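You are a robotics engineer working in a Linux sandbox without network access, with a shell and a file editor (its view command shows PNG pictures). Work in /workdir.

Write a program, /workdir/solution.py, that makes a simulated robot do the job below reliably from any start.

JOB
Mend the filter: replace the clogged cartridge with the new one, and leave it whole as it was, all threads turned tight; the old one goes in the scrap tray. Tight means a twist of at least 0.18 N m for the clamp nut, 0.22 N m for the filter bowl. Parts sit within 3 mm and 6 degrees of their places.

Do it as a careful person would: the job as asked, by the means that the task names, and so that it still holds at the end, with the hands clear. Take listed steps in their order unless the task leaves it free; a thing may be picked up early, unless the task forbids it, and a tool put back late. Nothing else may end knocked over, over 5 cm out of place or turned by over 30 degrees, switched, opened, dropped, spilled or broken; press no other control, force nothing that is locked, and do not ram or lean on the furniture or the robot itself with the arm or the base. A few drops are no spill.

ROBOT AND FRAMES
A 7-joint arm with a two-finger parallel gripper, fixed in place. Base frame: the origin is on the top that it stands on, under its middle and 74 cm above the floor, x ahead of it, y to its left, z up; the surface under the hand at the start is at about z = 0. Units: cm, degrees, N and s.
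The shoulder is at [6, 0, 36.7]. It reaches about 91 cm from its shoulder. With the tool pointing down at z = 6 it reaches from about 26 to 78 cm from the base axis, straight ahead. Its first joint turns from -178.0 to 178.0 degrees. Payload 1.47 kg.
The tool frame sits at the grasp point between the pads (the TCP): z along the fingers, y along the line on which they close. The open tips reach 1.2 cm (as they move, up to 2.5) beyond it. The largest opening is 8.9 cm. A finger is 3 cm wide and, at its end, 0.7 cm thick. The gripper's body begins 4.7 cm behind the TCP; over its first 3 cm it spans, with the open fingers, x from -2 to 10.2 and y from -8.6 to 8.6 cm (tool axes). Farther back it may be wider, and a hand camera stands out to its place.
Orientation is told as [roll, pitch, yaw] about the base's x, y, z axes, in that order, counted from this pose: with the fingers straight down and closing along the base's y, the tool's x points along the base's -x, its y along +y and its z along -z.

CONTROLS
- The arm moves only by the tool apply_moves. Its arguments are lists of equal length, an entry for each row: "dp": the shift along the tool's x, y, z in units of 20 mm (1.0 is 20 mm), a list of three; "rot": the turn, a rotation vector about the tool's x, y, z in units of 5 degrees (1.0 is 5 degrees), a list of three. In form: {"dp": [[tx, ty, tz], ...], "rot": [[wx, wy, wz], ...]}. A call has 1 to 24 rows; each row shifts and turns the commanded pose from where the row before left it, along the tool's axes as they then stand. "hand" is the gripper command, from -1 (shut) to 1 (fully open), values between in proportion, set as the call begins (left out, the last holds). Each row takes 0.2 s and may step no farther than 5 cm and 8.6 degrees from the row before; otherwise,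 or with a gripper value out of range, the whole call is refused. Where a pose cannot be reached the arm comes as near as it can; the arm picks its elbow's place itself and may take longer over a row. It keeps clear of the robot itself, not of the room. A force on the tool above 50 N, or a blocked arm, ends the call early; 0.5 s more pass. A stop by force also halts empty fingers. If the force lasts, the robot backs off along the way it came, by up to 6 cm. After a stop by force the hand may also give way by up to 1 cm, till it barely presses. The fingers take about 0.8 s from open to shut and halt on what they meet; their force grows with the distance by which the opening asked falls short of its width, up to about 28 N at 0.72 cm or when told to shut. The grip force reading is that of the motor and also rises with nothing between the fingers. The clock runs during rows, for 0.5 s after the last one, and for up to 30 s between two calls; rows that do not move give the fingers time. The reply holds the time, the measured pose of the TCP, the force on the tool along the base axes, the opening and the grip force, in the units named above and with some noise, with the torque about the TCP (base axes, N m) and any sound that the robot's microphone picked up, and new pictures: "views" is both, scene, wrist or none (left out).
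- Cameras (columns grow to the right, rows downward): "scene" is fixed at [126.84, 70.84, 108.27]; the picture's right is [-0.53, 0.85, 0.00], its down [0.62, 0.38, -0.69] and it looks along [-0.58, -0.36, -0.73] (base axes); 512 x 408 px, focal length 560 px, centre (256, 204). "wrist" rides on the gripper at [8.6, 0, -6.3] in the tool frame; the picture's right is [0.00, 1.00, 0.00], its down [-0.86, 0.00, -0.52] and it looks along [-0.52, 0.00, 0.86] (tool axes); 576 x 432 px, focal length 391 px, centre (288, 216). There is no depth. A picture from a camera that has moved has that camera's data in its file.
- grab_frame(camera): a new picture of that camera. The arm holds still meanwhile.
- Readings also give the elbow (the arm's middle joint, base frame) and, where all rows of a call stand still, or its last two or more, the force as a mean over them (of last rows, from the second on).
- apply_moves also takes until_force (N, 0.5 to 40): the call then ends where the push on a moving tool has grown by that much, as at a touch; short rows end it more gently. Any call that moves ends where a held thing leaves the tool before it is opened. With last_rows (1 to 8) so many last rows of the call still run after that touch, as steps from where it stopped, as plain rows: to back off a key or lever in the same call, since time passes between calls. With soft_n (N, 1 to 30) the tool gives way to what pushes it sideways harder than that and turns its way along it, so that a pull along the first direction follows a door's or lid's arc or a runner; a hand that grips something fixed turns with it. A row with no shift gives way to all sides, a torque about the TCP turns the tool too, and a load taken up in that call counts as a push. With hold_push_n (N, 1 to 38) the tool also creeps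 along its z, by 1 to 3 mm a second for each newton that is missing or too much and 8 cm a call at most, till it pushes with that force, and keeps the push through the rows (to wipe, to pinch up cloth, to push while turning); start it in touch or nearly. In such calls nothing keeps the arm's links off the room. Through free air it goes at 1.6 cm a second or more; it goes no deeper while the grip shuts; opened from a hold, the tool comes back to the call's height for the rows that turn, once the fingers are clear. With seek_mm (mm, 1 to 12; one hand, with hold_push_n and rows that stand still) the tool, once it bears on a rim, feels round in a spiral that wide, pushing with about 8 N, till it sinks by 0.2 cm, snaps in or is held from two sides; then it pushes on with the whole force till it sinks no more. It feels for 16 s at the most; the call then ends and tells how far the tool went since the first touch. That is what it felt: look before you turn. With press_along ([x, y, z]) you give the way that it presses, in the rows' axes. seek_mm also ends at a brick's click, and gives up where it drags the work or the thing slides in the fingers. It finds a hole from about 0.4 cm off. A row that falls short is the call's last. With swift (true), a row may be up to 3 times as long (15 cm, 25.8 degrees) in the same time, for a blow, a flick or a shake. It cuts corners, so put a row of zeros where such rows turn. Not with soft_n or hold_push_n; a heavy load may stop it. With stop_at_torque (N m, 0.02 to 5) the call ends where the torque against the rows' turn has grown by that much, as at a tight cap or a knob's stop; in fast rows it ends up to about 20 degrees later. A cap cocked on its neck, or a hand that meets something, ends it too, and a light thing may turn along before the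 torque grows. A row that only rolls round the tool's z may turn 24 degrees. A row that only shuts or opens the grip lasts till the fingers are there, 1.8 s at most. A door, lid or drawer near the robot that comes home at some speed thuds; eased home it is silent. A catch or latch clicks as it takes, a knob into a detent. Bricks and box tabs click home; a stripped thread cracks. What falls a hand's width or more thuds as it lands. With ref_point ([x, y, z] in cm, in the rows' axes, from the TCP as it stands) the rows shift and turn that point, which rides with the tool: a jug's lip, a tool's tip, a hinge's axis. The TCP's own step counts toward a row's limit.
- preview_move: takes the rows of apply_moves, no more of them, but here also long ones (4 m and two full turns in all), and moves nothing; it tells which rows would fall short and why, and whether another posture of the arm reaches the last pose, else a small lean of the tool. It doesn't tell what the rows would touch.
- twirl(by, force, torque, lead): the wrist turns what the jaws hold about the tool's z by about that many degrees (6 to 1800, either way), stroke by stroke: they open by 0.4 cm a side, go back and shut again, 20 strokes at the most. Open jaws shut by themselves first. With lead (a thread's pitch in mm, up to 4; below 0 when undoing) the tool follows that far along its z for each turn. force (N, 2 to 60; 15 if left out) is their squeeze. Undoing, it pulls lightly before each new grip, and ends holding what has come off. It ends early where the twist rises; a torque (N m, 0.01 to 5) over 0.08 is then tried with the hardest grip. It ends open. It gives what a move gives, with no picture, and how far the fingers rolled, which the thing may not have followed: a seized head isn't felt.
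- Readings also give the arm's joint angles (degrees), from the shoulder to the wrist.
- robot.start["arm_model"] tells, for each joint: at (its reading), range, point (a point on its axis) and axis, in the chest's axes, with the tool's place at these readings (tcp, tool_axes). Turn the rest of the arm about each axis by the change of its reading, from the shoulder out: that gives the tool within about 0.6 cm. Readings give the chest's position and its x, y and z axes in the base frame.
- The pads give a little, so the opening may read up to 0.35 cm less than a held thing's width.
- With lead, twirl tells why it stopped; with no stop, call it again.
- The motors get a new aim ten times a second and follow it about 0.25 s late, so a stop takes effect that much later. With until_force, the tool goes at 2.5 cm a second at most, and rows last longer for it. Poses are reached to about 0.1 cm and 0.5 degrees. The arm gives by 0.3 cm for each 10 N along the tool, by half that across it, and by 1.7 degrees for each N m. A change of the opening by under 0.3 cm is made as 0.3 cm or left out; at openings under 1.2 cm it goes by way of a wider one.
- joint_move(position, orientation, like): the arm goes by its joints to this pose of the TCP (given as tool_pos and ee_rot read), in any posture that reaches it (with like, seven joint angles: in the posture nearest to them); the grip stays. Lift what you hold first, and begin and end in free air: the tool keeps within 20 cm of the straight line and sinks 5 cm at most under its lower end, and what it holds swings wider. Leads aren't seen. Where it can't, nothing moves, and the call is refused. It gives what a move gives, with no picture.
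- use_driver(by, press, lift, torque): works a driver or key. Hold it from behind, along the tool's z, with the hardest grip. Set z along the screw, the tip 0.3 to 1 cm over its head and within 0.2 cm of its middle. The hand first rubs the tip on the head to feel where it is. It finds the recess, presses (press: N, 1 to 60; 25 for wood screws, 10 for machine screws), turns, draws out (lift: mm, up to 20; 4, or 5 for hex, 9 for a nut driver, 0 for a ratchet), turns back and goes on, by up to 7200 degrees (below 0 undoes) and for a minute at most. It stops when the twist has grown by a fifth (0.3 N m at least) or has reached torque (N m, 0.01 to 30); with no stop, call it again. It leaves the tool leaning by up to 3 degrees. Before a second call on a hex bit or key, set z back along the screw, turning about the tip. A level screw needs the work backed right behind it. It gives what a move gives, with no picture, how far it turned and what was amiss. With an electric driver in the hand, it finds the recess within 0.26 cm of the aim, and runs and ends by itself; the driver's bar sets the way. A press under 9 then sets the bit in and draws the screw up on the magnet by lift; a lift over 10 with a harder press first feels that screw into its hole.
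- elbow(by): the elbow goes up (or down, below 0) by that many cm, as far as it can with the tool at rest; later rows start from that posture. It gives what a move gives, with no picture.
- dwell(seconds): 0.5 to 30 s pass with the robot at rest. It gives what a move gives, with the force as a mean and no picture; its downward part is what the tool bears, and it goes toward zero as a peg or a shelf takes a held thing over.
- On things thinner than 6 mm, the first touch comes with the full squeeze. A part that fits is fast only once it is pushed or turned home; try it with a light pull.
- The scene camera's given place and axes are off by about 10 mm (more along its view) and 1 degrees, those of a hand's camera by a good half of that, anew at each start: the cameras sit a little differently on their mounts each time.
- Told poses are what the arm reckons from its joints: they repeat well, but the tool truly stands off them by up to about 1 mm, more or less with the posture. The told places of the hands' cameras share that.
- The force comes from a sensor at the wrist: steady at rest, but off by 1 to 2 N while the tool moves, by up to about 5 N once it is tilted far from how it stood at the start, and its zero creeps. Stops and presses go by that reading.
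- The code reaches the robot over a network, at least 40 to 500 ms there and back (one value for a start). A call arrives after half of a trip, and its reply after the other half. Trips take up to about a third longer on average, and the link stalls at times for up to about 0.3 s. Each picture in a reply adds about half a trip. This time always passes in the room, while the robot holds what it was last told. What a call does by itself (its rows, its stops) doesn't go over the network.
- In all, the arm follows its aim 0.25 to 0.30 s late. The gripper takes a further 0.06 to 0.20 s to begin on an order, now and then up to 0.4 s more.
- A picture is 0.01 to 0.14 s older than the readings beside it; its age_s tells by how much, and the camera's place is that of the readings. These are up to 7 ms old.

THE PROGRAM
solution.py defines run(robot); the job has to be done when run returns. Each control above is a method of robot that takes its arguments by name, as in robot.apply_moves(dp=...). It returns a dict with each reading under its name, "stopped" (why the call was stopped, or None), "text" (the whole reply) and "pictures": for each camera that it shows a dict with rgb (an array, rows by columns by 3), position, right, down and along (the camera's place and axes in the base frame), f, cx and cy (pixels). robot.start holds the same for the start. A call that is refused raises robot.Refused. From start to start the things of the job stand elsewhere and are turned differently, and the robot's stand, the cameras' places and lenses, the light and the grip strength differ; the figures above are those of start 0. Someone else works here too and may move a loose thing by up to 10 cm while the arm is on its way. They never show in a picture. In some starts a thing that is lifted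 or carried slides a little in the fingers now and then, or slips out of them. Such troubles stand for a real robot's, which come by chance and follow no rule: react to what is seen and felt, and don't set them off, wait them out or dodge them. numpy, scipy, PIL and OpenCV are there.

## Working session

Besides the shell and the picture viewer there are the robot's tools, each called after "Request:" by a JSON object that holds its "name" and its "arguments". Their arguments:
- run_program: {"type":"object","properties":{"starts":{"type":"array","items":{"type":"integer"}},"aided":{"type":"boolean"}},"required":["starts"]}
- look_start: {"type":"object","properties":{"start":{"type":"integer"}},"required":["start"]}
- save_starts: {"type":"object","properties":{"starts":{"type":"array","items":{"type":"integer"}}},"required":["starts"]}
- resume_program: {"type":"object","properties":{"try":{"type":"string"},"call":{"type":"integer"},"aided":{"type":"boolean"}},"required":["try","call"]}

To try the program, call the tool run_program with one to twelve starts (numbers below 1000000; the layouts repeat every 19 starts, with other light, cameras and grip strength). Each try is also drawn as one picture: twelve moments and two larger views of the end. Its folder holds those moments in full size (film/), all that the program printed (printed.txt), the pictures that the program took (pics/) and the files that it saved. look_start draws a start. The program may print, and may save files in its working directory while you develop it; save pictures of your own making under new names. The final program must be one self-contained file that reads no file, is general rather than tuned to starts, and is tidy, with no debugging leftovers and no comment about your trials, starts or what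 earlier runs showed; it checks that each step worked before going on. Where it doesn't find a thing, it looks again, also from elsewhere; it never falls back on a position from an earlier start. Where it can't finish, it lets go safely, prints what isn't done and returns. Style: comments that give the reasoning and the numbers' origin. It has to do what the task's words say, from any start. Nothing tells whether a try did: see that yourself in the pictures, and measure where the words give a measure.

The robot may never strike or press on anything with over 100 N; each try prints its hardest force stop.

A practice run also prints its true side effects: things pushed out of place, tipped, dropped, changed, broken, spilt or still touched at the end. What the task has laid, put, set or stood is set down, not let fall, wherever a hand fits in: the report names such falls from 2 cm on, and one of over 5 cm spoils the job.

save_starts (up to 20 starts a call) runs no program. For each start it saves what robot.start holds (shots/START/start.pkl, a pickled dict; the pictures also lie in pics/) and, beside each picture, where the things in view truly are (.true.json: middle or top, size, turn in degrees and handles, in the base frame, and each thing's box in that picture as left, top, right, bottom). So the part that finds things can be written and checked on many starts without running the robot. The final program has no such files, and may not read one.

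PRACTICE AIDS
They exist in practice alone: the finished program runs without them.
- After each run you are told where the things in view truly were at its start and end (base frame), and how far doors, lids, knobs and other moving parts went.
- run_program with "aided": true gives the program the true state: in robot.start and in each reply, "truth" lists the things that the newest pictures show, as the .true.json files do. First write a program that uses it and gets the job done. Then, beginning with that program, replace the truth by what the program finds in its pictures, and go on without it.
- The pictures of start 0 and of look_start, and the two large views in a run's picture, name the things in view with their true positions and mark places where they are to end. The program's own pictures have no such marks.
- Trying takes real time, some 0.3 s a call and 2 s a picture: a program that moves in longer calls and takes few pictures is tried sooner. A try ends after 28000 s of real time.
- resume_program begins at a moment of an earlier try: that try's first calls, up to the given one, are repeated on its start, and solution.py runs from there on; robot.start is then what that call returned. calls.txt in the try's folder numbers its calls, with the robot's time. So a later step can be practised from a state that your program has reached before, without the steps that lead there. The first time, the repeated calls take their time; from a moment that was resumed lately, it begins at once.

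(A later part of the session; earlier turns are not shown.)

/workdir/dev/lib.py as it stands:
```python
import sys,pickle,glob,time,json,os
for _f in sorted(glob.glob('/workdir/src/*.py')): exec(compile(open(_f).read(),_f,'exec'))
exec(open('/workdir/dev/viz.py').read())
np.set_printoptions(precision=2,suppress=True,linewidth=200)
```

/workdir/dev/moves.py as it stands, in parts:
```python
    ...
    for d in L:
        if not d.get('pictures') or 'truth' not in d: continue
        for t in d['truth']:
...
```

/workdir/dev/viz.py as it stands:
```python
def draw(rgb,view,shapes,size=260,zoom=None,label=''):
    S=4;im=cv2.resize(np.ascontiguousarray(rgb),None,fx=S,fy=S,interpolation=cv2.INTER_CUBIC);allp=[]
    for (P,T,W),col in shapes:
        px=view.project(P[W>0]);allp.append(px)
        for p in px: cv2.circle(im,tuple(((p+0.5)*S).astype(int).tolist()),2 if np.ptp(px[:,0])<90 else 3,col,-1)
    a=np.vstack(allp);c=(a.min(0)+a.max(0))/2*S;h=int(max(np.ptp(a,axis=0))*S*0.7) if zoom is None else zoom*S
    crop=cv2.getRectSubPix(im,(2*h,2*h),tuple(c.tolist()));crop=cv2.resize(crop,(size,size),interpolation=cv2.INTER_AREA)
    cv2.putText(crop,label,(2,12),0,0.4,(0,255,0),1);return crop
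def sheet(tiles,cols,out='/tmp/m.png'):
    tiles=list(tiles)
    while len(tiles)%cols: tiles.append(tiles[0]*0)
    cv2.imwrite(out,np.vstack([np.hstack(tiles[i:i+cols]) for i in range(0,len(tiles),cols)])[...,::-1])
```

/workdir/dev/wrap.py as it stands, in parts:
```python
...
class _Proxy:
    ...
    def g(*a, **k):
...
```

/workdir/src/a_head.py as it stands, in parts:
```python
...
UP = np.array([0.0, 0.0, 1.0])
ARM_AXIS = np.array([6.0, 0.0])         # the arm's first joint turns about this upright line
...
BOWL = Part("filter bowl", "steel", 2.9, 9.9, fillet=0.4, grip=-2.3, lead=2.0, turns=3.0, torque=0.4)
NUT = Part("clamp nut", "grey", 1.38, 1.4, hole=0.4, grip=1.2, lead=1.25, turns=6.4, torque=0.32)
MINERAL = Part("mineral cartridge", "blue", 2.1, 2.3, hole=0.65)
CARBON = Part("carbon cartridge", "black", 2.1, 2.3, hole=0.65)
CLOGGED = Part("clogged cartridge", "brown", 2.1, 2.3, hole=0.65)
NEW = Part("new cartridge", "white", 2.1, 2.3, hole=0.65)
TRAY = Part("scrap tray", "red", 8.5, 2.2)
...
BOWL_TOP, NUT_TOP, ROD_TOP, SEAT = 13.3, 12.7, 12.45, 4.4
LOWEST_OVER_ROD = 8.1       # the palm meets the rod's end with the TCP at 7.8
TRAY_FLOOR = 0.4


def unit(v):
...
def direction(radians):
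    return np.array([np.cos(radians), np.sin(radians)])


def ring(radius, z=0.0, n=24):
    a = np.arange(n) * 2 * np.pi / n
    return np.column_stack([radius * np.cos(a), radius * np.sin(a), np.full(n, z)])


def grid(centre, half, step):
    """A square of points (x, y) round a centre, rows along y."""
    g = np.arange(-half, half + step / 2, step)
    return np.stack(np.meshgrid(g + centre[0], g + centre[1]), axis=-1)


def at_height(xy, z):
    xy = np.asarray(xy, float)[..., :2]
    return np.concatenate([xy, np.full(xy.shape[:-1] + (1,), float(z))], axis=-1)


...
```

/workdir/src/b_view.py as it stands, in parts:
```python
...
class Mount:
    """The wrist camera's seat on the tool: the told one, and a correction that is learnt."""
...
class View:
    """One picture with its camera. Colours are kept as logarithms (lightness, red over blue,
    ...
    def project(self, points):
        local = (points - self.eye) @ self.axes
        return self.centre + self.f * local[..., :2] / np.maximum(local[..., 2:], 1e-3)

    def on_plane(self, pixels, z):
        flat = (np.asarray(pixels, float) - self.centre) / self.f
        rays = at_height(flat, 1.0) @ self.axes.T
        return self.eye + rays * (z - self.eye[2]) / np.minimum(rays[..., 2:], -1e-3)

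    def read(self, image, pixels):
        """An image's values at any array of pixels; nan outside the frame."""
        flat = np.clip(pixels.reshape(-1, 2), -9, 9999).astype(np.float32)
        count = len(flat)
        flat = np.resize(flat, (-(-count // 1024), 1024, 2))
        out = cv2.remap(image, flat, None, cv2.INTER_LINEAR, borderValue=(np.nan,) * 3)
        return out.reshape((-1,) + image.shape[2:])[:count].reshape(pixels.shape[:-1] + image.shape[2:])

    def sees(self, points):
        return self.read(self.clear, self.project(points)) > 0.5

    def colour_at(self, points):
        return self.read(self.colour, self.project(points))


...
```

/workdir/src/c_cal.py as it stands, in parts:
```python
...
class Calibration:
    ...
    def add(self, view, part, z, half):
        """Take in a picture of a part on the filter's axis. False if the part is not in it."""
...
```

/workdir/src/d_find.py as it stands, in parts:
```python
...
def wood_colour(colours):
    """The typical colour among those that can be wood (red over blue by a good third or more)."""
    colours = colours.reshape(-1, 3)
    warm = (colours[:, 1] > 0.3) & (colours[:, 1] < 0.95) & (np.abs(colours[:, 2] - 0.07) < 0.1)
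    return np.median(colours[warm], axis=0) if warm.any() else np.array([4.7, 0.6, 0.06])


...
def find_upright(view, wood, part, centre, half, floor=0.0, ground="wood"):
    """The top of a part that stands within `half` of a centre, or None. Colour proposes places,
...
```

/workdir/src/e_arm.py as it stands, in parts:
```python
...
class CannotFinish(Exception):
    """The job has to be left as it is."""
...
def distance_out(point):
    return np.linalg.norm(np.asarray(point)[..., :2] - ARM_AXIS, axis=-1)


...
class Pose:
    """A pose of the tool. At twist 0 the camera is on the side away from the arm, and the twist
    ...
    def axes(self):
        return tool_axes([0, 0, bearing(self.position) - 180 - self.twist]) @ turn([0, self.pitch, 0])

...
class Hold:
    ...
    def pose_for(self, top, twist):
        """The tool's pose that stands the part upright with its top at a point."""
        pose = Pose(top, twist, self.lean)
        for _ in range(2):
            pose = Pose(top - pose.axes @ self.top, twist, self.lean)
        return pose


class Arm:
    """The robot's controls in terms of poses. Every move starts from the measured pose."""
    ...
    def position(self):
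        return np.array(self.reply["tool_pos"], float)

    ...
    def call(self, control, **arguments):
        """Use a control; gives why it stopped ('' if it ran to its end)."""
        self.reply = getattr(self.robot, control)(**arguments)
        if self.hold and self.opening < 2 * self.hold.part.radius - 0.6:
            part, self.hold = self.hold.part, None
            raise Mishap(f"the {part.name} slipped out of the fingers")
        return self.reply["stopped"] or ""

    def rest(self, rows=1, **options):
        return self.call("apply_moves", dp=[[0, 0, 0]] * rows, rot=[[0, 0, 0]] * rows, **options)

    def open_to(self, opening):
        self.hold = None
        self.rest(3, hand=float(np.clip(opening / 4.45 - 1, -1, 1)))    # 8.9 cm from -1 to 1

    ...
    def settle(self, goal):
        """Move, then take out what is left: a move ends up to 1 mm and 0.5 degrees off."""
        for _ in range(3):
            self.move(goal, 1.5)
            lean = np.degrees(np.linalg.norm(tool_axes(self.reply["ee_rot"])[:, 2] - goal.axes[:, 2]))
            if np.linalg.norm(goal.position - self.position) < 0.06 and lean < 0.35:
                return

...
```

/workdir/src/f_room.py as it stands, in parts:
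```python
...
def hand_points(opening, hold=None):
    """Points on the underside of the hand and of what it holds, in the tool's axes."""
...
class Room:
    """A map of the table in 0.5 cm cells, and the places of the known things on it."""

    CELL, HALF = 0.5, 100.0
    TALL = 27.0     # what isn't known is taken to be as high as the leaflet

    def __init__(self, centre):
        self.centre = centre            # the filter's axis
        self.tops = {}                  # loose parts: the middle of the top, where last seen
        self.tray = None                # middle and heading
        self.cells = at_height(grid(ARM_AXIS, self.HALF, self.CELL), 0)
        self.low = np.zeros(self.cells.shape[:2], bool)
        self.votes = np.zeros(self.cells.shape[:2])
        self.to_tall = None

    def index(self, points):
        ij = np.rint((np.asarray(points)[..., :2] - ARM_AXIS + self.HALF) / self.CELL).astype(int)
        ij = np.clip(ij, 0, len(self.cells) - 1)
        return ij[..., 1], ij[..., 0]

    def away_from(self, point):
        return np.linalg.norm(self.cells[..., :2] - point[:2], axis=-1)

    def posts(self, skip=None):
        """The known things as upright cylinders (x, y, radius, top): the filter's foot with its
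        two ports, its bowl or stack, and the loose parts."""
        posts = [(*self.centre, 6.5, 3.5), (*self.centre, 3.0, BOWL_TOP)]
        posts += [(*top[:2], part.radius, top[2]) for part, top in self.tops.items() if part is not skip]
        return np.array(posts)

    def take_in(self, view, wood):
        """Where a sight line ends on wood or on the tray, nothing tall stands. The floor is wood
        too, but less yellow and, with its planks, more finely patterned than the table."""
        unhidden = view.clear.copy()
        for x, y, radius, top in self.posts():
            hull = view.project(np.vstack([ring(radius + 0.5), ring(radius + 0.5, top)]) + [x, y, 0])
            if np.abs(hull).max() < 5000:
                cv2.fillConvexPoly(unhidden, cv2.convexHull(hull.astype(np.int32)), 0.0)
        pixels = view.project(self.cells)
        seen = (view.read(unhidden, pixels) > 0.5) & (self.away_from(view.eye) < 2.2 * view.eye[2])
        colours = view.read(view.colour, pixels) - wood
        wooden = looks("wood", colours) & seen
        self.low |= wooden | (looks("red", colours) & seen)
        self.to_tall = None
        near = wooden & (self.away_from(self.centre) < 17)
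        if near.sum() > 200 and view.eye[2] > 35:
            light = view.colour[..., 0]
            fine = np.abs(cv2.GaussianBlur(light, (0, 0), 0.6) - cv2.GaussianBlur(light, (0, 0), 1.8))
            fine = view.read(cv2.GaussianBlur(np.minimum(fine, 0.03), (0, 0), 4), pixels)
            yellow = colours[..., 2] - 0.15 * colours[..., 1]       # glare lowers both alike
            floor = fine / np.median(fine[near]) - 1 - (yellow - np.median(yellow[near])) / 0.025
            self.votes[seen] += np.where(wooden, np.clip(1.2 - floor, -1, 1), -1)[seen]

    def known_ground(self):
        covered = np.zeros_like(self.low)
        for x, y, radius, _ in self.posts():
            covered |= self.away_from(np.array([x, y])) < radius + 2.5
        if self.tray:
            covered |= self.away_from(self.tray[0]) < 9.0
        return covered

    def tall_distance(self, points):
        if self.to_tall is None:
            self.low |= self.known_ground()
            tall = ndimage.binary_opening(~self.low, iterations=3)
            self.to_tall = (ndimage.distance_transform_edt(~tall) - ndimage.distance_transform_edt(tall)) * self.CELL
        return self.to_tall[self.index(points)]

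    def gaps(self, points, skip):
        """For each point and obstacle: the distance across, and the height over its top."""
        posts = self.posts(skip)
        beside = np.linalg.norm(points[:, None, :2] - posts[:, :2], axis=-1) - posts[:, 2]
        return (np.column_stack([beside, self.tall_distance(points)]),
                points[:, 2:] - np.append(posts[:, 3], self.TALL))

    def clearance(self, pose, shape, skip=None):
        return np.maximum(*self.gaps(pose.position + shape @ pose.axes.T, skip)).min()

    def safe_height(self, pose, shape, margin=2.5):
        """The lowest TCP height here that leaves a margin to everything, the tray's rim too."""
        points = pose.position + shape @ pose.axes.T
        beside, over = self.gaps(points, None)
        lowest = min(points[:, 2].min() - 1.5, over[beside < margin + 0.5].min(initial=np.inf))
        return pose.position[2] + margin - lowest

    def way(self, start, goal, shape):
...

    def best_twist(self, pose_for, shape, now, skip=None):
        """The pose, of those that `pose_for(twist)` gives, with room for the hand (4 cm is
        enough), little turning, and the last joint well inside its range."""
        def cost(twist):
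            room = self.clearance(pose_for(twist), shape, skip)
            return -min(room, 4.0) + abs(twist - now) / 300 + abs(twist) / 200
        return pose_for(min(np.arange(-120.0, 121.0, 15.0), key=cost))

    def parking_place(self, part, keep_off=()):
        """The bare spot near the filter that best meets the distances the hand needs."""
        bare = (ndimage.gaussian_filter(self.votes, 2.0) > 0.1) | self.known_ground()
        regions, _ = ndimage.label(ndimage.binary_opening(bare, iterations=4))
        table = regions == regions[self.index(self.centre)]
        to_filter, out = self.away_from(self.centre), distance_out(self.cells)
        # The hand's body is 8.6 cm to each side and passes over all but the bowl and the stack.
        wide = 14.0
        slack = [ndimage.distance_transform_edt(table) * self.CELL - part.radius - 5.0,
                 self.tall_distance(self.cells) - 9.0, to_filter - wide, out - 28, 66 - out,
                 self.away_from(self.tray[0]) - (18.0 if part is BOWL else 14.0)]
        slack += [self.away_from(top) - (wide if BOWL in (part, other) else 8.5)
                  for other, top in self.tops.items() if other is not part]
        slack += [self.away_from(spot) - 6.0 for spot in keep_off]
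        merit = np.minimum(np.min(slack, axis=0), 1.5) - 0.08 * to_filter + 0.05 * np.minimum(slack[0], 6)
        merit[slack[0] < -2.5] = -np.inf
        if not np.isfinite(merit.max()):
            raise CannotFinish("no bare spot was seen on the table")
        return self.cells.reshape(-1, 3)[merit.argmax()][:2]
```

View /tmp/m.png

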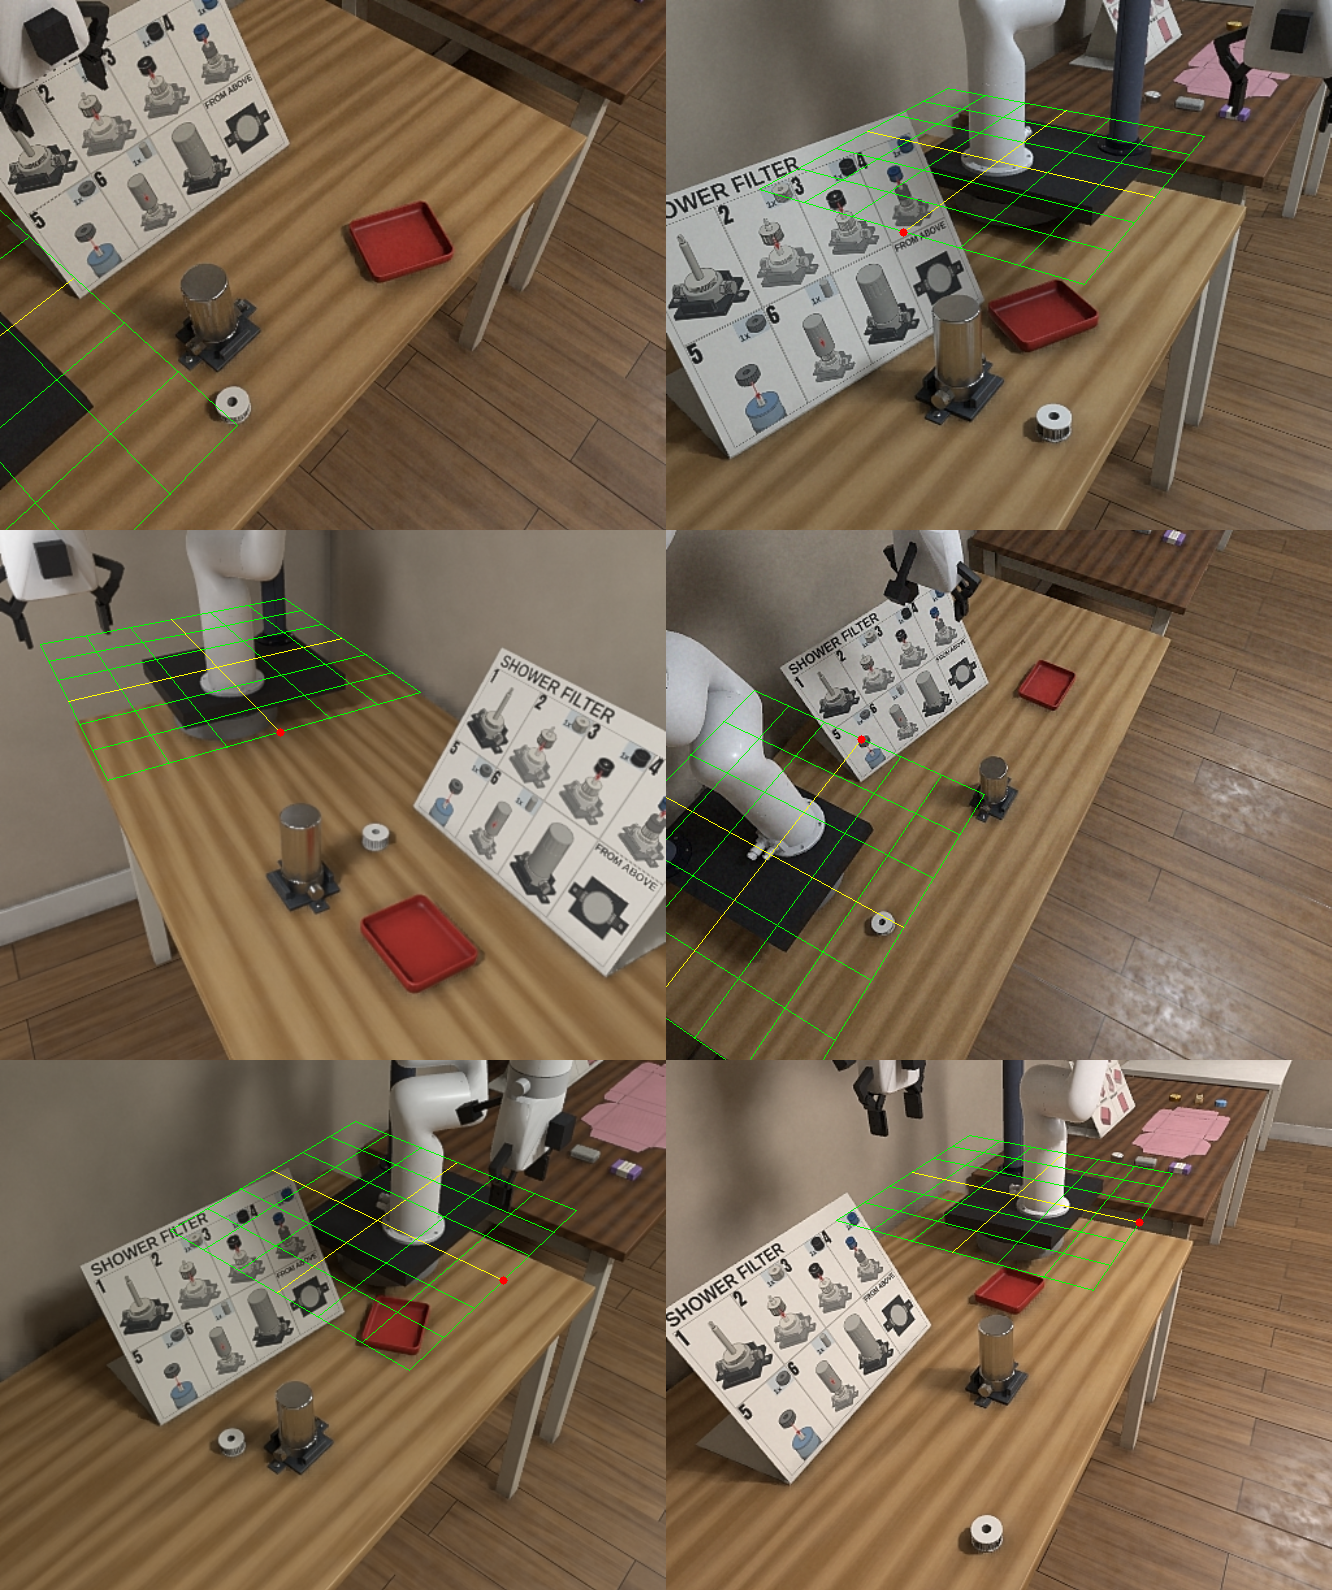

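```bash
cd /workdir && cat >> dev/lib.py <<'E'
def load_views(run):
    """(log entry, View) for each wrist picture of a run, with the mount fix of that time"""
    L=pickle.load(open(run+'/log.pkl','rb')); files=sorted(glob.glob(run+'/pics/*wrist.png')); out=[]
    from PIL import Image
    W=[d for d in L if 'wrist' in d['pictures']]
    for d,f in zip(W,files):
        d['pictures']['wrist']['rgb']=np.array(Image.open(f).convert('RGB'))
    m=Mount(W[0]); m.fix=np.array(W[-1]['fix'])
    return [(d,View(d,'wrist',m)) for d in W[:len(files)]]
E
cat > /tmp/a.py <<'E'
exec(open('/workdir/dev/lib.py').read())
ims=[]
rect=np.array([[15,-17,10],[15,17,10],[-15,17,10],[-15,-17,10.]])
pts=np.vstack([np.linspace(rect[i],rect[(i+1)%4],31) for i in range(4)])
for r,c in (('019_start14',3),('019_start15',2),('019_start2',2),('019_start5',2)):
    V=load_views('runs/'+r)
    V=sorted(V[2:],key=lambda e:-e[1].sees(pts).sum())
    used=[]
    for d,v in V:
        if any(np.linalg.norm(v.eye-u)<6 for u in used): continue
        used.append(v.eye)
        im=np.ascontiguousarray(d['pictures']['wrist']['rgb']).copy()
        im=np.clip(im*1.6,0,255).astype('u1')
        for k,p in enumerate(v.project(pts)):
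            if np.abs(p).max()<2000: cv2.circle(im,tuple(p.astype(int).tolist()),1,(0,255,0),-1)
        cv2.putText(im,r+' %d'%d['n'],(2,12),0,0.5,(0,255,0),1)
        ims.append(cv2.resize(im,None,fx=0.75,fy=0.75,interpolation=cv2.INTER_AREA))
        if len(used)==c: break
sheet(ims,3)
E
python /tmp/a.py
```

```text
(no output)
```

View /tmp/m.png

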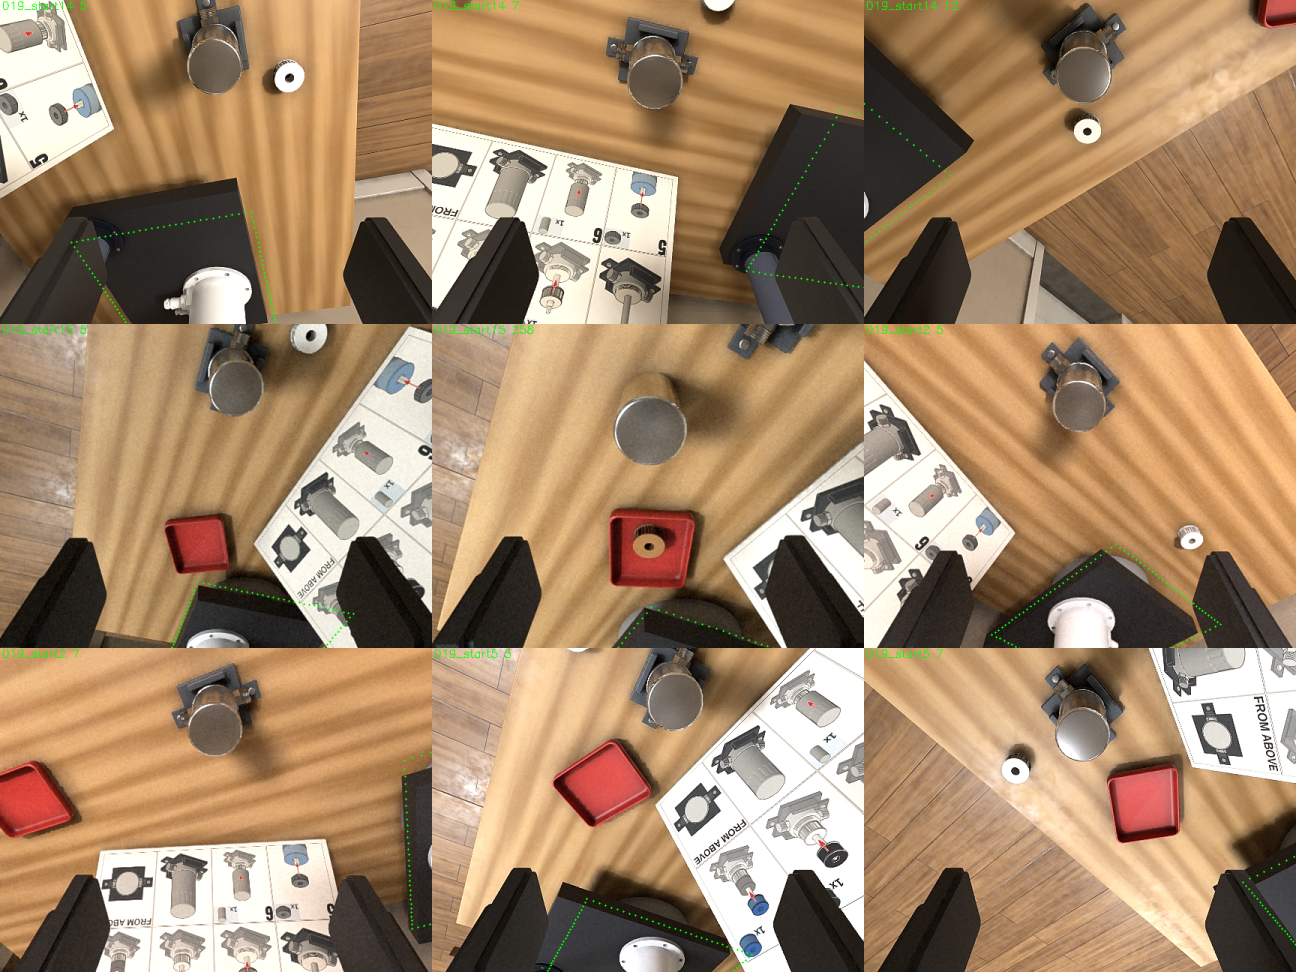

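```bash
cd /workdir && for s in 0 2 3 4 8 9 15; do r=019_start$s; echo == $r; grep "twirl" runs/$r/trace.txt | grep "torque=" | sed 's/by=1800 force=35//; s/ F\[[^]]*\]//; s/fingers rolled://; s/STOP//' | cut -c1-150 | awk '{printf "%s %s %s %s %s %s | %s\n",$1,$6,$7,$8,$9,$10,substr($0,index($0,"g0")+2,200)}' | sed 's/the twist rose/R/' | cut -c1-110 | head -12; done | head -50; grep -h "torque=" runs/019_start0/trace.txt | tail -1
python - <<'E'
import pickle,glob
n=0;t=0
for r in glob.glob('/workdir/runs/019_*'):
    L=pickle.load(open(r+'/log.pkl','rb'))
    for d in L:
        if d['kw'].get('until_force') and not d['hold']:
            n+=1
            if d['stopped']: t+=1; print(r[-7:],d['n'],d['tool_pos'])
print(n,t)
E
```

```text
== 019_start0
#272 p[55.10 29.59 14.18] r[0.70 0.60] |    950.0
#273 p[55.01 29.55 13.83] r[0.20 -0.10] |    900.0
#274 p[55.08 29.57 13.86] r[-0.50 0.10] |   the twist at the wrist rose to the torque asked for  59.0
#275 p[55.07 29.56 13.88] r[-0.30 0.10] |   the twist at the wrist rose to the torque asked for  10.0
#276 p[55.22 29.40 13.91] r[-0.30 0.10] |   the twist at the wrist rose to the torque asked for  194.0
#308 p[55.07 29.56 11.58] r[-1.00 -1.00] |   the twist at the wrist rose to the torque asked for  796
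#309 p[55.10 29.59 11.63] r[-0.40 -1.10] |   the twist at the wrist rose to the torque asked for  1.0
#310 p[55.09 29.58 11.62] r[-0.30 -1.20] |   the twist at the wrist rose to the torque asked for  1.0
== 019_start2
#252 p[35.14 -29.45 14.25] r[-1.00 0.00] |    920.0
#253 p[35.10 -29.43 13.83] r[-0.40 0.50] |    940.0
#254 p[35.05 -29.44 13.81] r[0.30 -0.40] |   the twist at the wrist rose to the torque asked for  46.0
#255 p[35.05 -29.44 13.79] r[0.20 -0.40] |   the twist at the wrist rose to the torque asked for  1.0
#256 p[35.05 -29.46 13.78] r[0.10 -0.40] |   the twist at the wrist rose to the torque asked for  1.0
#283 p[34.98 -29.42 11.28] r[-0.60 -0.40] |   the twist at the wrist rose to the torque asked for  8
#284 p[34.97 -29.41 11.30] r[-0.30 -0.50] |   the twist at the wrist rose to the torque asked for  1.
#285 p[34.99 -29.42 11.31] r[-0.10 -0.60] |   the twist at the wrist rose to the torque asked for  0.
== 019_start3
#243 p[54.97 29.43 14.07] r[0.10 0.30] |    950.0
#244 p[54.99 29.40 13.71] r[0.80 0.20] |    900.0
#245 p[54.92 29.45 13.68] r[-0.50 -0.10] |   the twist at the wrist rose to the torque asked for  40.0
#246 p[54.91 29.46 13.65] r[-0.20 -0.10] |   the twist at the wrist rose to the torque asked for  1.0
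#247 p[54.96 29.48 13.65] r[-0.10 0.00] |   the twist at the wrist rose to the torque asked for  1.0
#277 p[54.91 29.46 11.02] r[0.10 0.50] |   the twist at the wrist rose to the torque asked for  796.0
#278 p[54.93 29.47 11.04] r[0.10 0.50] |   the twist at the wrist rose to the torque asked for  0.0
#279 p[54.92 29.47 11.04] r[0.10 0.50] |   the twist at the wrist rose to the torque asked for  1.0
== 019_start4
#234 p[50.01 29.49 14.13] r[0.80 -0.40] |    960.0
#235 p[49.95 29.48 13.85] r[0.30 -0.10] |    900.0
#236 p[50.01 29.52 13.83] r[0.10 0.60] |   the twist at the wrist rose to the torque asked for  43.0
#237 p[50.06 29.54 13.81] r[0.10 0.70] |   the twist at the wrist rose to the torque asked for  0.0
#238 p[50.03 29.39 13.83] r[-0.30 -0.10] |   the twist at the wrist rose to the torque asked for  97.
#268 p[50.05 29.49 11.18] r[-0.20 -0.50] |   the twist at the wrist rose to the torque asked for  816.
#269 p[50.01 29.51 11.19] r[-0.20 -0.60] |   the twist at the wrist rose to the torque asked for  1.0
#270 p[50.04 29.49 11.23] r[-0.30 -0.50] |   the twist at the wrist rose to the torque asked for  1.0
== 019_start8
#246 p[54.87 24.51 14.05] r[-0.10 -0.60] |    960.0
#247 p[54.88 24.51 13.79] r[-0.20 0.10] |    900.0
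#248 p[54.91 24.47 13.82] r[-0.10 0.40] |   the twist at the wrist rose to the torque asked for  185.
#249 p[54.86 24.49 13.80] r[0.00 0.20] |   the twist at the wrist rose to the torque asked for  52.0
#250 p[55.24 24.41 13.82] r[-0.10 0.40] |   the twist at the wrist rose to the torque asked for  202.0
#280 p[54.99 24.54 11.24] r[0.90 0.30] |   the twist at the wrist rose to the torque asked for  816.0
#281 p[55.00 24.58 11.26] r[0.30 0.50] |   the twist at the wrist rose to the torque asked for  1.0
#282 p[55.03 24.53 11.29] r[0.30 0.40] |   the twist at the wrist rose to the torque asked for  1.0
== 019_start9
#246 p[50.02 29.53 14.30] r[0.00 0.10] |    960.0
#247 p[50.05 29.46 14.14] r[0.50 -0.20] |    900.0
#248 p[49.98 29.45 14.16] r[0.10 0.10] |   the twist at the wrist rose to the torque asked for  40.0
#249 p[50.01 29.45 14.14] r[0.00 0.10] |   the twist at the wrist rose to the torque asked for  1.0
  #310 twirl by=1800 force=35 torque=0.40 lead=2.00 t1051 p[55.09 29.58 11.62] r[-0.30 -1.20] J7 10 w7.13 g0 F[0.10 0.50 -0.70] STOP the twist at the wrist rose to the torque asked for fingers rolled: 1.0
start11 179 [29.03, -19.63, 5.06]
start11 180 [28.96, -19.65, 4.44]
start11 181 [29.01, -19.62, 4.43]
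start11 190 [28.99, -19.55, 4.39]
start11 191 [29.05, -19.6, 3.81]
101 5
```

```bash
cd /workdir && grep -n twirl runs/019_start8/calls.txt | tail -9 | cut -c1-140; cat src/a_head.py src/e_arm.py > solution.py; cat >> solution.py <<'E'

def run(robot):
    arm=Arm(robot); c=np.array([54.95,24.48])
    z=arm.position[2]
    arm.open_to(4.4)
    arm.settle(Pose(at_height(c,z),60.0))
    arm.rest(3,hand=-1.0); t0=arm.reply['wrist_torque'][2]; print('w',arm.opening,arm.reply['grasp_force'],t0)
    out=[]
    for k in range(8):
        arm.call('apply_moves',dp=[[0,0,0]],rot=[[0,0,0.2]]); out.append('%.2f'%(arm.reply['wrist_torque'][2]-t0))
    print('cw',*out); out=[]
    arm.open_to(4.4); arm.settle(Pose(at_height(c,z),60.0)); arm.rest(3,hand=-1.0); t0=arm.reply['wrist_torque'][2]
    for k in range(30):
        arm.call('apply_moves',dp=[[0,0,0]],rot=[[0,0,-0.3 if k<10 else -1]]); out.append('%.2f'%(arm.reply['wrist_torque'][2]-t0))
    print('ccw',*out)
    try:
        arm.call('apply_moves',dp=[[0,0,-0.005]]*5,rot=[[0,0,-4]]*5); print('ok',arm.position)
    except robot.Refused as e: print(e)
E
```

```text
60:60 381.6 s twirl
246:246 741.5 s twirl
247:247 803.7 s twirl
248:248 842.6 s twirl
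249:249 866.4 s twirl
250:250 902.6 s twirl
280:280 1024.4 s twirl
281:281 1037.1 s twirl
282:282 1049.7 s twirl
```

Request:
{"name": "resume_program", "arguments": {"try": "019_start8", "call": 250, "aided": true}}

```text
start 8: the program ran to its end; ended at 951 s after 47 calls; force stops 0; side effects: sf nut is still touched; picture: runs/020_start8/film.png
truly, at the start (base frame, cm): new cartridge middle [64.4, 34.3, 1.2], turned -83.0 degrees; filter bowl middle [55.0, 24.5, 8.4], turned 180.0 degrees; scrap top [20.8, 25.5, 0.4], turned 149.0 degrees; scrap tray middle [20.8, 25.5, 1.1], turned 149.0 degrees
truly, at the end (base frame, cm): new cartridge middle [55.0, 24.5, 5.5], turned -134.0 degrees; carbon cartridge middle [55.0, 24.4, 7.8], turned -159.0 degrees; mineral cartridge middle [55.0, 24.4, 10.1], turned -170.0 degrees; clamp nut middle [55.0, 24.5, 12.0], turned 65.0 degrees; filter bowl middle [40.6, 30.0, 5.0], turned -165.0 degrees; clogged cartridge middle [20.8, 25.4, 1.6], turned 143.0 degrees; scrap top [20.8, 25.5, 0.4], turned 149.0 degrees; leaflet middle [57.6, -6.2, 13.3], turned 177.0 degrees; scrap tray middle [20.8, 25.5, 1.1], turned 149.0 degrees
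w 2.76 27.5 0.13
cw 0.00 0.03 0.06 -0.05 0.07 -0.01 0.10 0.11
ccw -0.40 -0.39 -0.36 -0.36 -0.37 -0.33 -0.23 -0.18 -0.29 -0.25 -0.07 -0.52 -0.39 -0.40 -0.31 -0.17 -0.23 -0.49 -0.49 -0.41 -0.31 -0.16 -0.24 -0.48 -0.47 -0.42 -0.30 -0.18 -0.21 -0.39
ok [54.98 24.49 13.88]
```

```bash
cd /workdir && python - <<'E'
import re
p='src/f_room.py'; s=open(p).read()
s=s.replace('''    TALL = 27.0     # what isn't known is taken to be as high as the leaflet
''','''    TALL = 27.0     # what isn't known is taken to be as high as the leaflet
    STAND = np.array([[-16.0, -16.0], [15.0, 22.0]])    # corners of the robot's own plate
    STAND_TOP = 10.5
''')
s=s.replace('''        two ports, its bowl or stack, and the loose parts."""
        posts = [(*self.centre, 6.5, 3.5), (*self.centre, 3.0, BOWL_TOP)]
        posts += [(*top[:2], part.radius, top[2]) for part, top in self.tops.items() if part is not skip]
        return np.array(posts)
''','''        two ports, its bowl or stack, the loose parts, and the tray in four quarters."""
        posts = [(*self.centre, 6.5, 3.5), (*self.centre, 3.0, BOWL_TOP)]
        posts += [(*top[:2], part.radius, top[2]) for part, top in self.tops.items() if part is not skip]
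        if self.tray and skip is not TRAY:
            middle, heading = self.tray
            posts += [(*(middle + u * direction(heading) + v * direction(heading + np.pi / 2)), 4.0, TRAY.height)
                      for u in (-3.25, 3.25) for v in (-2.75, 2.75)]
        return np.array(posts)

    def stand_distance(self, points):
        xy = np.asarray(points)[..., :2]
        return np.linalg.norm(xy - np.clip(xy, *self.STAND), axis=-1)
''')
s=s.replace('''        for x, y, radius, top in self.posts():
            hull''','''        for x, y, radius, top in self.posts(TRAY):
            hull''')
s=s.replace('''            covered |= self.away_from(np.array([x, y])) < radius + 2.5
        if self.tray:
            covered |= self.away_from(self.tray[0]) < 9.0
''','''            covered |= self.away_from(np.array([x, y])) < radius + 2.5
''')
s=s.replace('''    def gaps(self, points, skip):
        """For each point and obstacle: the distance across, and the height over its top."""
        posts = self.posts(skip)
        beside = np.linalg.norm(points[:, None, :2] - posts[:, :2], axis=-1) - posts[:, 2]
        return (np.column_stack([beside, self.tall_distance(points)]),
                points[:, 2:] - np.append(posts[:, 3], self.TALL))

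    def clearance(self, pose, shape, skip=None):
        return np.maximum(*self.gaps(pose.position + shape @ pose.axes.T, skip)).min()

    def safe_height(self, pose, shape, margin=2.5):
        """The lowest TCP height here that leaves a margin to everything, the tray's rim too."""
        points = pose.position + shape @ pose.axes.T
        beside, over = self.gaps(points, None)
        lowest = min(points[:, 2].min() - 1.5, over[beside < margin + 0.5].min(initial=np.inf))
        return pose.position[2] + margin - lowest
''','''    def gaps(self, points, posts):
        """For each point and obstacle: the distance across, and the height over its top."""
        beside = np.linalg.norm(points[:, None, :2] - posts[:, :2], axis=-1) - posts[:, 2]
        return (np.column_stack([beside, self.tall_distance(points), self.stand_distance(points)]),
                points[:, 2:] - np.append(posts[:, 3], [self.TALL, self.STAND_TOP]))

    def clearance(self, pose, shape, skip=None):
        return np.maximum(*self.gaps(pose.position + shape @ pose.axes.T, self.posts(skip))).min()

    def bowl_gap(self, pose, shape):
        """The distance from the parked bowl to those parts of the hand that are lower than it."""
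        points = pose.position + shape @ pose.axes.T
        if BOWL not in self.tops:
            return np.inf
        low = points[points[:, 2] < self.tops[BOWL][2] + 1.0]
        return np.linalg.norm(low[:, :2] - self.tops[BOWL][:2], axis=1).min(initial=np.inf) - BOWL.radius

    def safe_height(self, pose, shape, margin=2.5):
        """The lowest TCP height here that leaves a margin to everything. Loose things may have
        been moved unseen: a low one may be anywhere, the bowl anywhere within 10 cm."""
        points, posts = pose.position + shape @ pose.axes.T, self.posts()
        if BOWL in self.tops:
            posts = np.vstack([posts, (*self.tops[BOWL][:2], BOWL.radius + STRAY - margin, self.tops[BOWL][2])])
        beside, over = self.gaps(points, posts)
        lowest = min(points[:, 2].min() - 1.5, over[beside < margin + 0.5].min(initial=np.inf))
        return pose.position[2] + margin - lowest
''')
a=s.index('    def best_twist'); 
s=s[:a]+'''    def best_twist(self, pose_for, shape, now, skip=None):
        """The pose, of those that `pose_for(twist)` gives, with room for the hand (4 cm is enough),
        a wide berth for the bowl, little turning, and the last joint well inside its range."""
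        def cost(twist):
            pose = pose_for(twist)
            berth = 0.0 if skip is BOWL else min(self.bowl_gap(pose, shape), STRAY + 2)
            return (-min(self.clearance(pose, shape, skip), 4.0) - 0.2 * berth
                    + abs(twist - now) / 300 + abs(twist) / 200)
        return pose_for(min(np.arange(-120.0, 121.0, 15.0), key=cost))

    def parking_place(self, part, keep_off=()):
        """The bare spot near the filter that best meets the distances the hand needs."""
        bare = (ndimage.gaussian_filter(self.votes, 2.0) > 0.1) | self.known_ground()
        regions, _ = ndimage.label(ndimage.binary_opening(bare, iterations=4))
        table = regions == regions[self.index(self.centre)]
        to_edge = ndimage.distance_transform_edt(table) * self.CELL - part.radius
        to_filter, out = self.away_from(self.centre), distance_out(self.cells)
        # The hand's body is 8.6 cm to each side and passes over all but the bowl and the stack.
        slack = [to_edge - 5.0, self.tall_distance(self.cells) - 9.0, self.stand_distance(self.cells) - 12.0,
                 to_filter - (15.0 if part is BOWL else 13.0), out - 28, 66 - out]
        slack += [self.away_from(spot) - 6.0 for spot in keep_off]
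        # A toppled bowl rolls off, so it and the low things are kept 22 cm apart where there is room.
        berth = np.full(out.shape, 22.0)
        for other, place in [*self.tops.items(), (TRAY, self.tray[0])]:
            if other is not part:
                apart = self.away_from(place)
                slack.append(apart - (14.0 if BOWL in (part, other) or other is TRAY else 8.5))
                berth = np.minimum(berth, apart) if BOWL in (part, other) else berth
        merit = np.minimum(np.min(slack, axis=0), 1.5) + 0.25 * berth - 0.08 * to_filter + 0.05 * np.minimum(to_edge, 11)
        merit[to_edge < 2.5] = -np.inf
        if not np.isfinite(merit.max()):
            raise CannotFinish("no bare spot was seen on the table")
        return self.cells.reshape(-1, 3)[merit.argmax()][:2]
'''
open(p,'w').write(s)
p='src/a_head.py'; s=open(p).read()
s=s.replace('''TRAY_FLOOR = 0.4
''','''TRAY_FLOOR = 0.4
STRAY = 10.0                # how far someone else may move a loose thing
''')
open(p,'w').write(s)
E
cat > dev/t_room.py <<'E'
exec(open('dev/lib.py').read())
tiles=[]
def case(name,V,T):
    f=np.array(T['filter bowl']['centre'][:2])
    wood=wood_colour(np.array([v.colour_at(at_height(grid(f,14,1),0)) for v in V[:5]]))
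    room=Room(f)
    for v in V[:5]: room.take_in(v,wood)
    room.tops[NEW]=at_height(T['new cartridge']['centre'],2.3);room.tray=(np.array(T['scrap']['top'][:2]),np.radians(T['scrap'].get('turn',0)))
    im=np.zeros(room.low.shape+(3,),'u1');td=room.tall_distance(room.cells)
    im[td>0]=(90,90,90);im[room.votes>0]=(190,150,90);im[room.stand_distance(room.cells)==0]=(40,40,120);S=3
    im=cv2.resize(im,None,fx=S,fy=S,interpolation=cv2.INTER_NEAREST)
    px=lambda p:tuple(int(a*S) for a in room.index(p)[::-1])
    first=[(NEW,(200,200,200))] if distance_out(room.tops[NEW])>71 else []
    for p,col in first+[(BOWL,(200,200,255)),(NUT,(0,255,0)),(MINERAL,(0,0,255)),(CARBON,(0,0,0))]:
        room.tops[p]=at_height(room.parking_place(p),p.height);cv2.circle(im,px(room.tops[p]),int(p.radius*2*S),col,-1)
    out=[]
    for p,top in room.tops.items():
        sh=hand_points(2*p.radius+2.9);g=room.best_twist(lambda t:Pose(top+p.grip*UP,t),sh,0,p)
        out.append('%s r%.0f tw%.0f c%.1f b%.0f'%(p.name[:3],distance_out(top),g.twist,room.clearance(g,sh,p),min(99,room.bowl_gap(g,sh))))
    print(name,*out,sep=' | ')
    cv2.circle(im,px(f),13*S,(255,255,0),1);cv2.circle(im,px(room.tops[NEW]),4*S,(255,255,255),-1);cv2.circle(im,px(room.tray[0]),13*S,(255,0,0),1);cv2.circle(im,px(ARM_AXIS),142*S,(0,255,255),1)
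    c=px(f);im=cv2.getRectSubPix(im,(600,600),c)[::-1];im=cv2.resize(im,(300,300),interpolation=cv2.INTER_AREA);cv2.putText(im,name,(2,12),0,0.5,(0,255,0),1);tiles.append(im)
done=set()
for d in sum((sorted(glob.glob('runs/%s_*'%k)) for k in sys.argv[1:]),[]):
    name=d.split('start')[1]
    if int(name)%19 in done: continue
    done.add(int(name)%19)
    LV=load_views(d);T={}
    for o,v in LV[:12]:
        for t in o['truth']: T.setdefault(t['name'],t)
    case(name,[v for o,v in LV[2:7]],T)
sheet(tiles,4)
E
python dev/t_room.py 019; python - <<'E'
import pickle
L=pickle.load(open('/workdir/runs/019_start5/log.pkl','rb'))
print([t for t in L[0]['truth']])
E
```

```text
0 | new r45 tw0 c2.6 b18 | fil r64 tw-30 c5.0 b2 | cla r54 tw30 c3.3 b20 | min r36 tw15 c3.9 b18 | car r47 tw-15 c2.8 b27
1 | new r64 tw-15 c4.0 b18 | fil r46 tw0 c4.7 b2 | cla r65 tw0 c4.8 b15 | min r58 tw-15 c1.9 b19 | car r66 tw-105 c2.5 b26
11 | new r46 tw0 c2.7 b12 | fil r36 tw0 c4.4 b2 | cla r64 tw30 c3.8 b19 | min r55 tw-30 c1.5 b23 | car r34 tw-75 c5.1 b14
14 | new r38 tw120 c2.6 b20 | fil r56 tw45 c4.5 b2 | cla r54 tw0 c3.7 b6 | min r34 tw105 c1.7 b11 | car r47 tw30 c2.3 b10
15 | new r57 tw30 c1.7 b20 | fil r42 tw0 c5.2 b2 | cla r64 tw0 c4.0 b16 | min r65 tw0 c3.2 b22 | car r65 tw-15 c3.1 b26
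2 | new r25 tw-60 c0.0 b8 | fil r36 tw0 c4.9 b2 | cla r53 tw0 c3.8 b21 | min r45 tw-15 c3.0 b21 | car r30 tw0 c3.8 b11
3 | new r67 tw-75 c3.9 b20 | fil r47 tw0 c5.0 b2 | cla r66 tw-15 c3.8 b12 | min r44 tw30 c1.4 b3 | car r67 tw45 c1.7 b20
4 | new r63 tw15 c1.9 b14 | fil r51 tw0 c4.7 b2 | cla r39 tw-75 c3.6 b9 | min r65 tw-90 c4.0 b19 | car r41 tw-15 c4.4 b11
5 | new r55 tw-90 c2.6 b15 | fil r63 tw0 c5.1 b2 | cla r48 tw0 c3.4 b17 | min r62 tw0 c3.6 b4 | car r36 tw-45 c3.6 b36
6 | new r61 tw0 c4.2 b23 | fil r31 tw-60 c5.2 b2 | cla r56 tw0 c3.2 b19 | min r64 tw-30 c3.3 b26 | car r47 tw-45 c3.9 b12
8 | new r68 tw0 c4.1 b15 | fil r49 tw0 c4.6 b2 | cla r64 tw0 c3.8 b20 | min r41 tw-75 c3.3 b7 | car r30 tw-90 c4.2 b12
9 | new r65 tw0 c4.0 b14 | fil r61 tw0 c5.2 b2 | cla r48 tw30 c3.8 b20 | min r39 tw0 c4.5 b26 | car r41 tw-75 c2.3 b9
[{'name': 'new cartridge', 'centre': [50.3, 32.9, 1.2], 'size': [4.2, 4.2, 2.3], 'yaw': -139.0, 'tilt': 0, 'foot_top_z': [0.0, 2.3]}, {'name': 'filter bowl', 'centre': [50.0, 19.5, 8.4], 'size': [5.8, 5.8, 9.9], 'yaw': 180.0, 'tilt': 0, 'foot_top_z': [3.4, 13.3]}, {'name': 'scrap', 'top': [31.6, 22.1, 0.4], 'size': [12.4, 10.4], 'yaw': 149.0}, {'name': 'scrap tray', 'centre': [31.6, 22.1, 1.1], 'size': [13.0, 11.0, 2.2], 'yaw': 149.0, 'tilt': 0, 'foot_top_z': [0.0, 2.2]}]
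```

View /tmp/m.png

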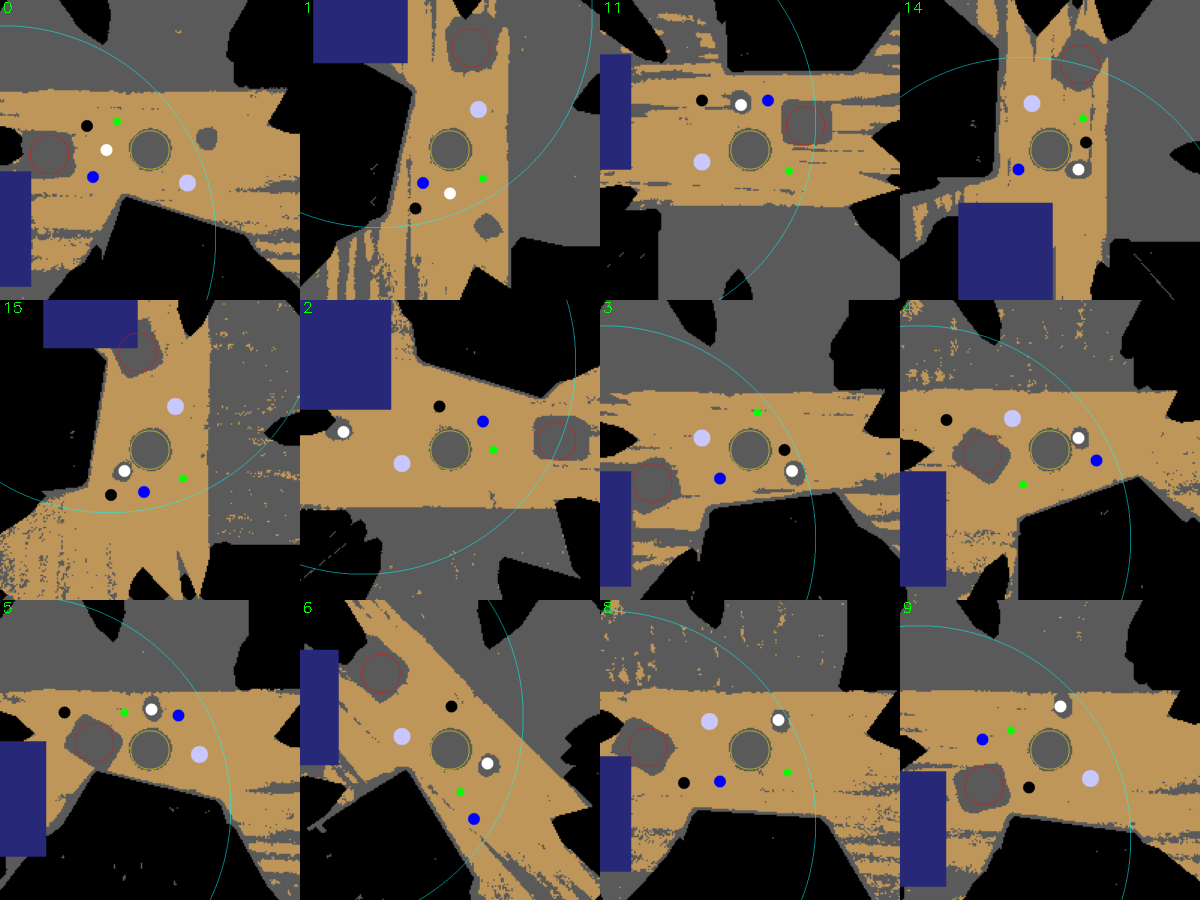

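```bash
cd /workdir && cat > dev/t_review.py <<'E'
exec(open('dev/lib.py').read())
from multiprocessing import Pool
cv2.setNumThreads(1)
PARTS={p.name:p for p in (BOWL,NUT,MINERAL,CARBON,NEW,CLOGGED)}
def one(run):
    rng=np.random.default_rng(1);LV=load_views(run);T={};out=[]
    for o,v in LV[:12]:
        for t in o['truth']: T.setdefault(t['name'],t)
    f=np.array(T['filter bowl']['centre'][:2]);V=[v for o,v in LV[2:7]]
    wood=wood_colour(np.array([v.colour_at(at_height(grid(f,14,1),0)) for v in V]))
    place={}
    for o,v in LV[2:]:
        for t in o['truth']:
            if t['name'] in PARTS: place[t['name']]=t
        for n,p in PARTS.items():
            t=place.get(n);held=o['hold'] and o['hold'][0]==n
            on=bool(t) and not held and abs(t['foot_top_z'][0])<0.1 and t['tilt']<5
            if held or (p is CLOGGED): continue
            true=at_height(t['centre'],p.height) if on else None
            c=v.on_plane([rng.uniform(50,520),rng.uniform(30,300)],0) if not on or not v.sees(true[None])[0] else true+rng.uniform(-7,7,3)*[1,1,0]
            t0=time.time();r=find_upright(v,wood,p,c,11);dt=time.time()-t0
            if r is not None and np.linalg.norm(r[:2]-f)<5: r=None
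            vis=on and v.sees(true+ring(p.radius)).all()
            kind='ok' if r is not None and on and np.linalg.norm(r-true)<0.7 else 'false' if r is not None else 'miss' if vis else 'none'
            out.append((run[-7:],o['n'],n,kind,r,true,v.tool,dt))
    return out
with Pool(8) as P: R=sum(P.map(one,sum((sorted(glob.glob('runs/%s_*'%k)) for k in sys.argv[1:]),[])),[])
pickle.dump(R,open('/tmp/review.pkl','wb'))
from collections import Counter
for n in PARTS: print(n,Counter(r[3] for r in R if r[2]==n))
print('time',np.mean([r[7] for r in R]))
for r in [r for r in R if r[3]=='false'][:30]: print(*r[:7])
E
nproc; time OMP_NUM_THREADS=1 OPENBLAS_NUM_THREADS=1 python dev/t_review.py 019
```

```text
2multiprocessing.pool.RemoteTraceback: 
"""
Traceback (most recent call last):
  File "/workdir/dev/t_review.py", line 21, in one
    t0=time.time();r=find_upright(v,wood,p,c,11);dt=time.time()-t0
                     ~~~~~~~~~~~~^^^^^^^^^^^^^^^
  File "/workdir/src/d_find.py", line 93, in find_upright
    tops, fit = edge_map(view, part, z, guess, slack, sides=part is not BOWL)
                ~~~~~~~~^^^^^^^^^^^^^^^^^^^^^^^^^^^^^^^^^^^^^^^^^^^^^^^^^^^^^
  File "/workdir/src/b_view.py", line 203, in edge_map
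    strength = np.nan_to_num(np.maximum(change(normals) - change(normals[..., ::-1] * [1, -1]), 0))
                                        ~~~~~~^^^^^^^^^
  File "/workdir/src/b_view.py", line 200, in change
    return np.linalg.norm(view.read(soft, pixels + span) - view.read(soft, pixels - span), axis=-1)
                          ~~~~~~~~~^^^^^^^^^^^^^^^^^^^^^
  File "/workdir/src/b_view.py", line 66, in read
    out = cv2.remap(image, flat, None, cv2.INTER_LINEAR, borderValue=(np.nan,) * 3)
cv2.error: OpenCV(4.12.0) /io/opencv/modules/imgproc/src/imgwarp.cpp:1703: error: (-215:Assertion failed) !_map1.empty() in function 'remap'

"""

The above exception was the direct cause of the following exception:

Traceback (most recent call last):
  File "/workdir/dev/t_review.py", line 27, in <module>
    with Pool(8) as P: R=sum(P.map(one,sum((sorted(glob.glob('runs/%s_*'%k)) for k in sys.argv[1:]),[])),[])
                             ~~~~~^^^^^^^^^^^^^^^^^^^^^^^^^^^^^^^^^^^^^^^^^^^^^^^^^^^^^^^^^^^^^^^^^^^^^^
cv2.error: OpenCV(4.12.0) /io/opencv/modules/imgproc/src/imgwarp.cpp:1703: error: (-215:Assertion failed) !_map1.empty() in function 'remap'


real	5m37.273s
user	9m53.808s
sys	0m44.894s
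```

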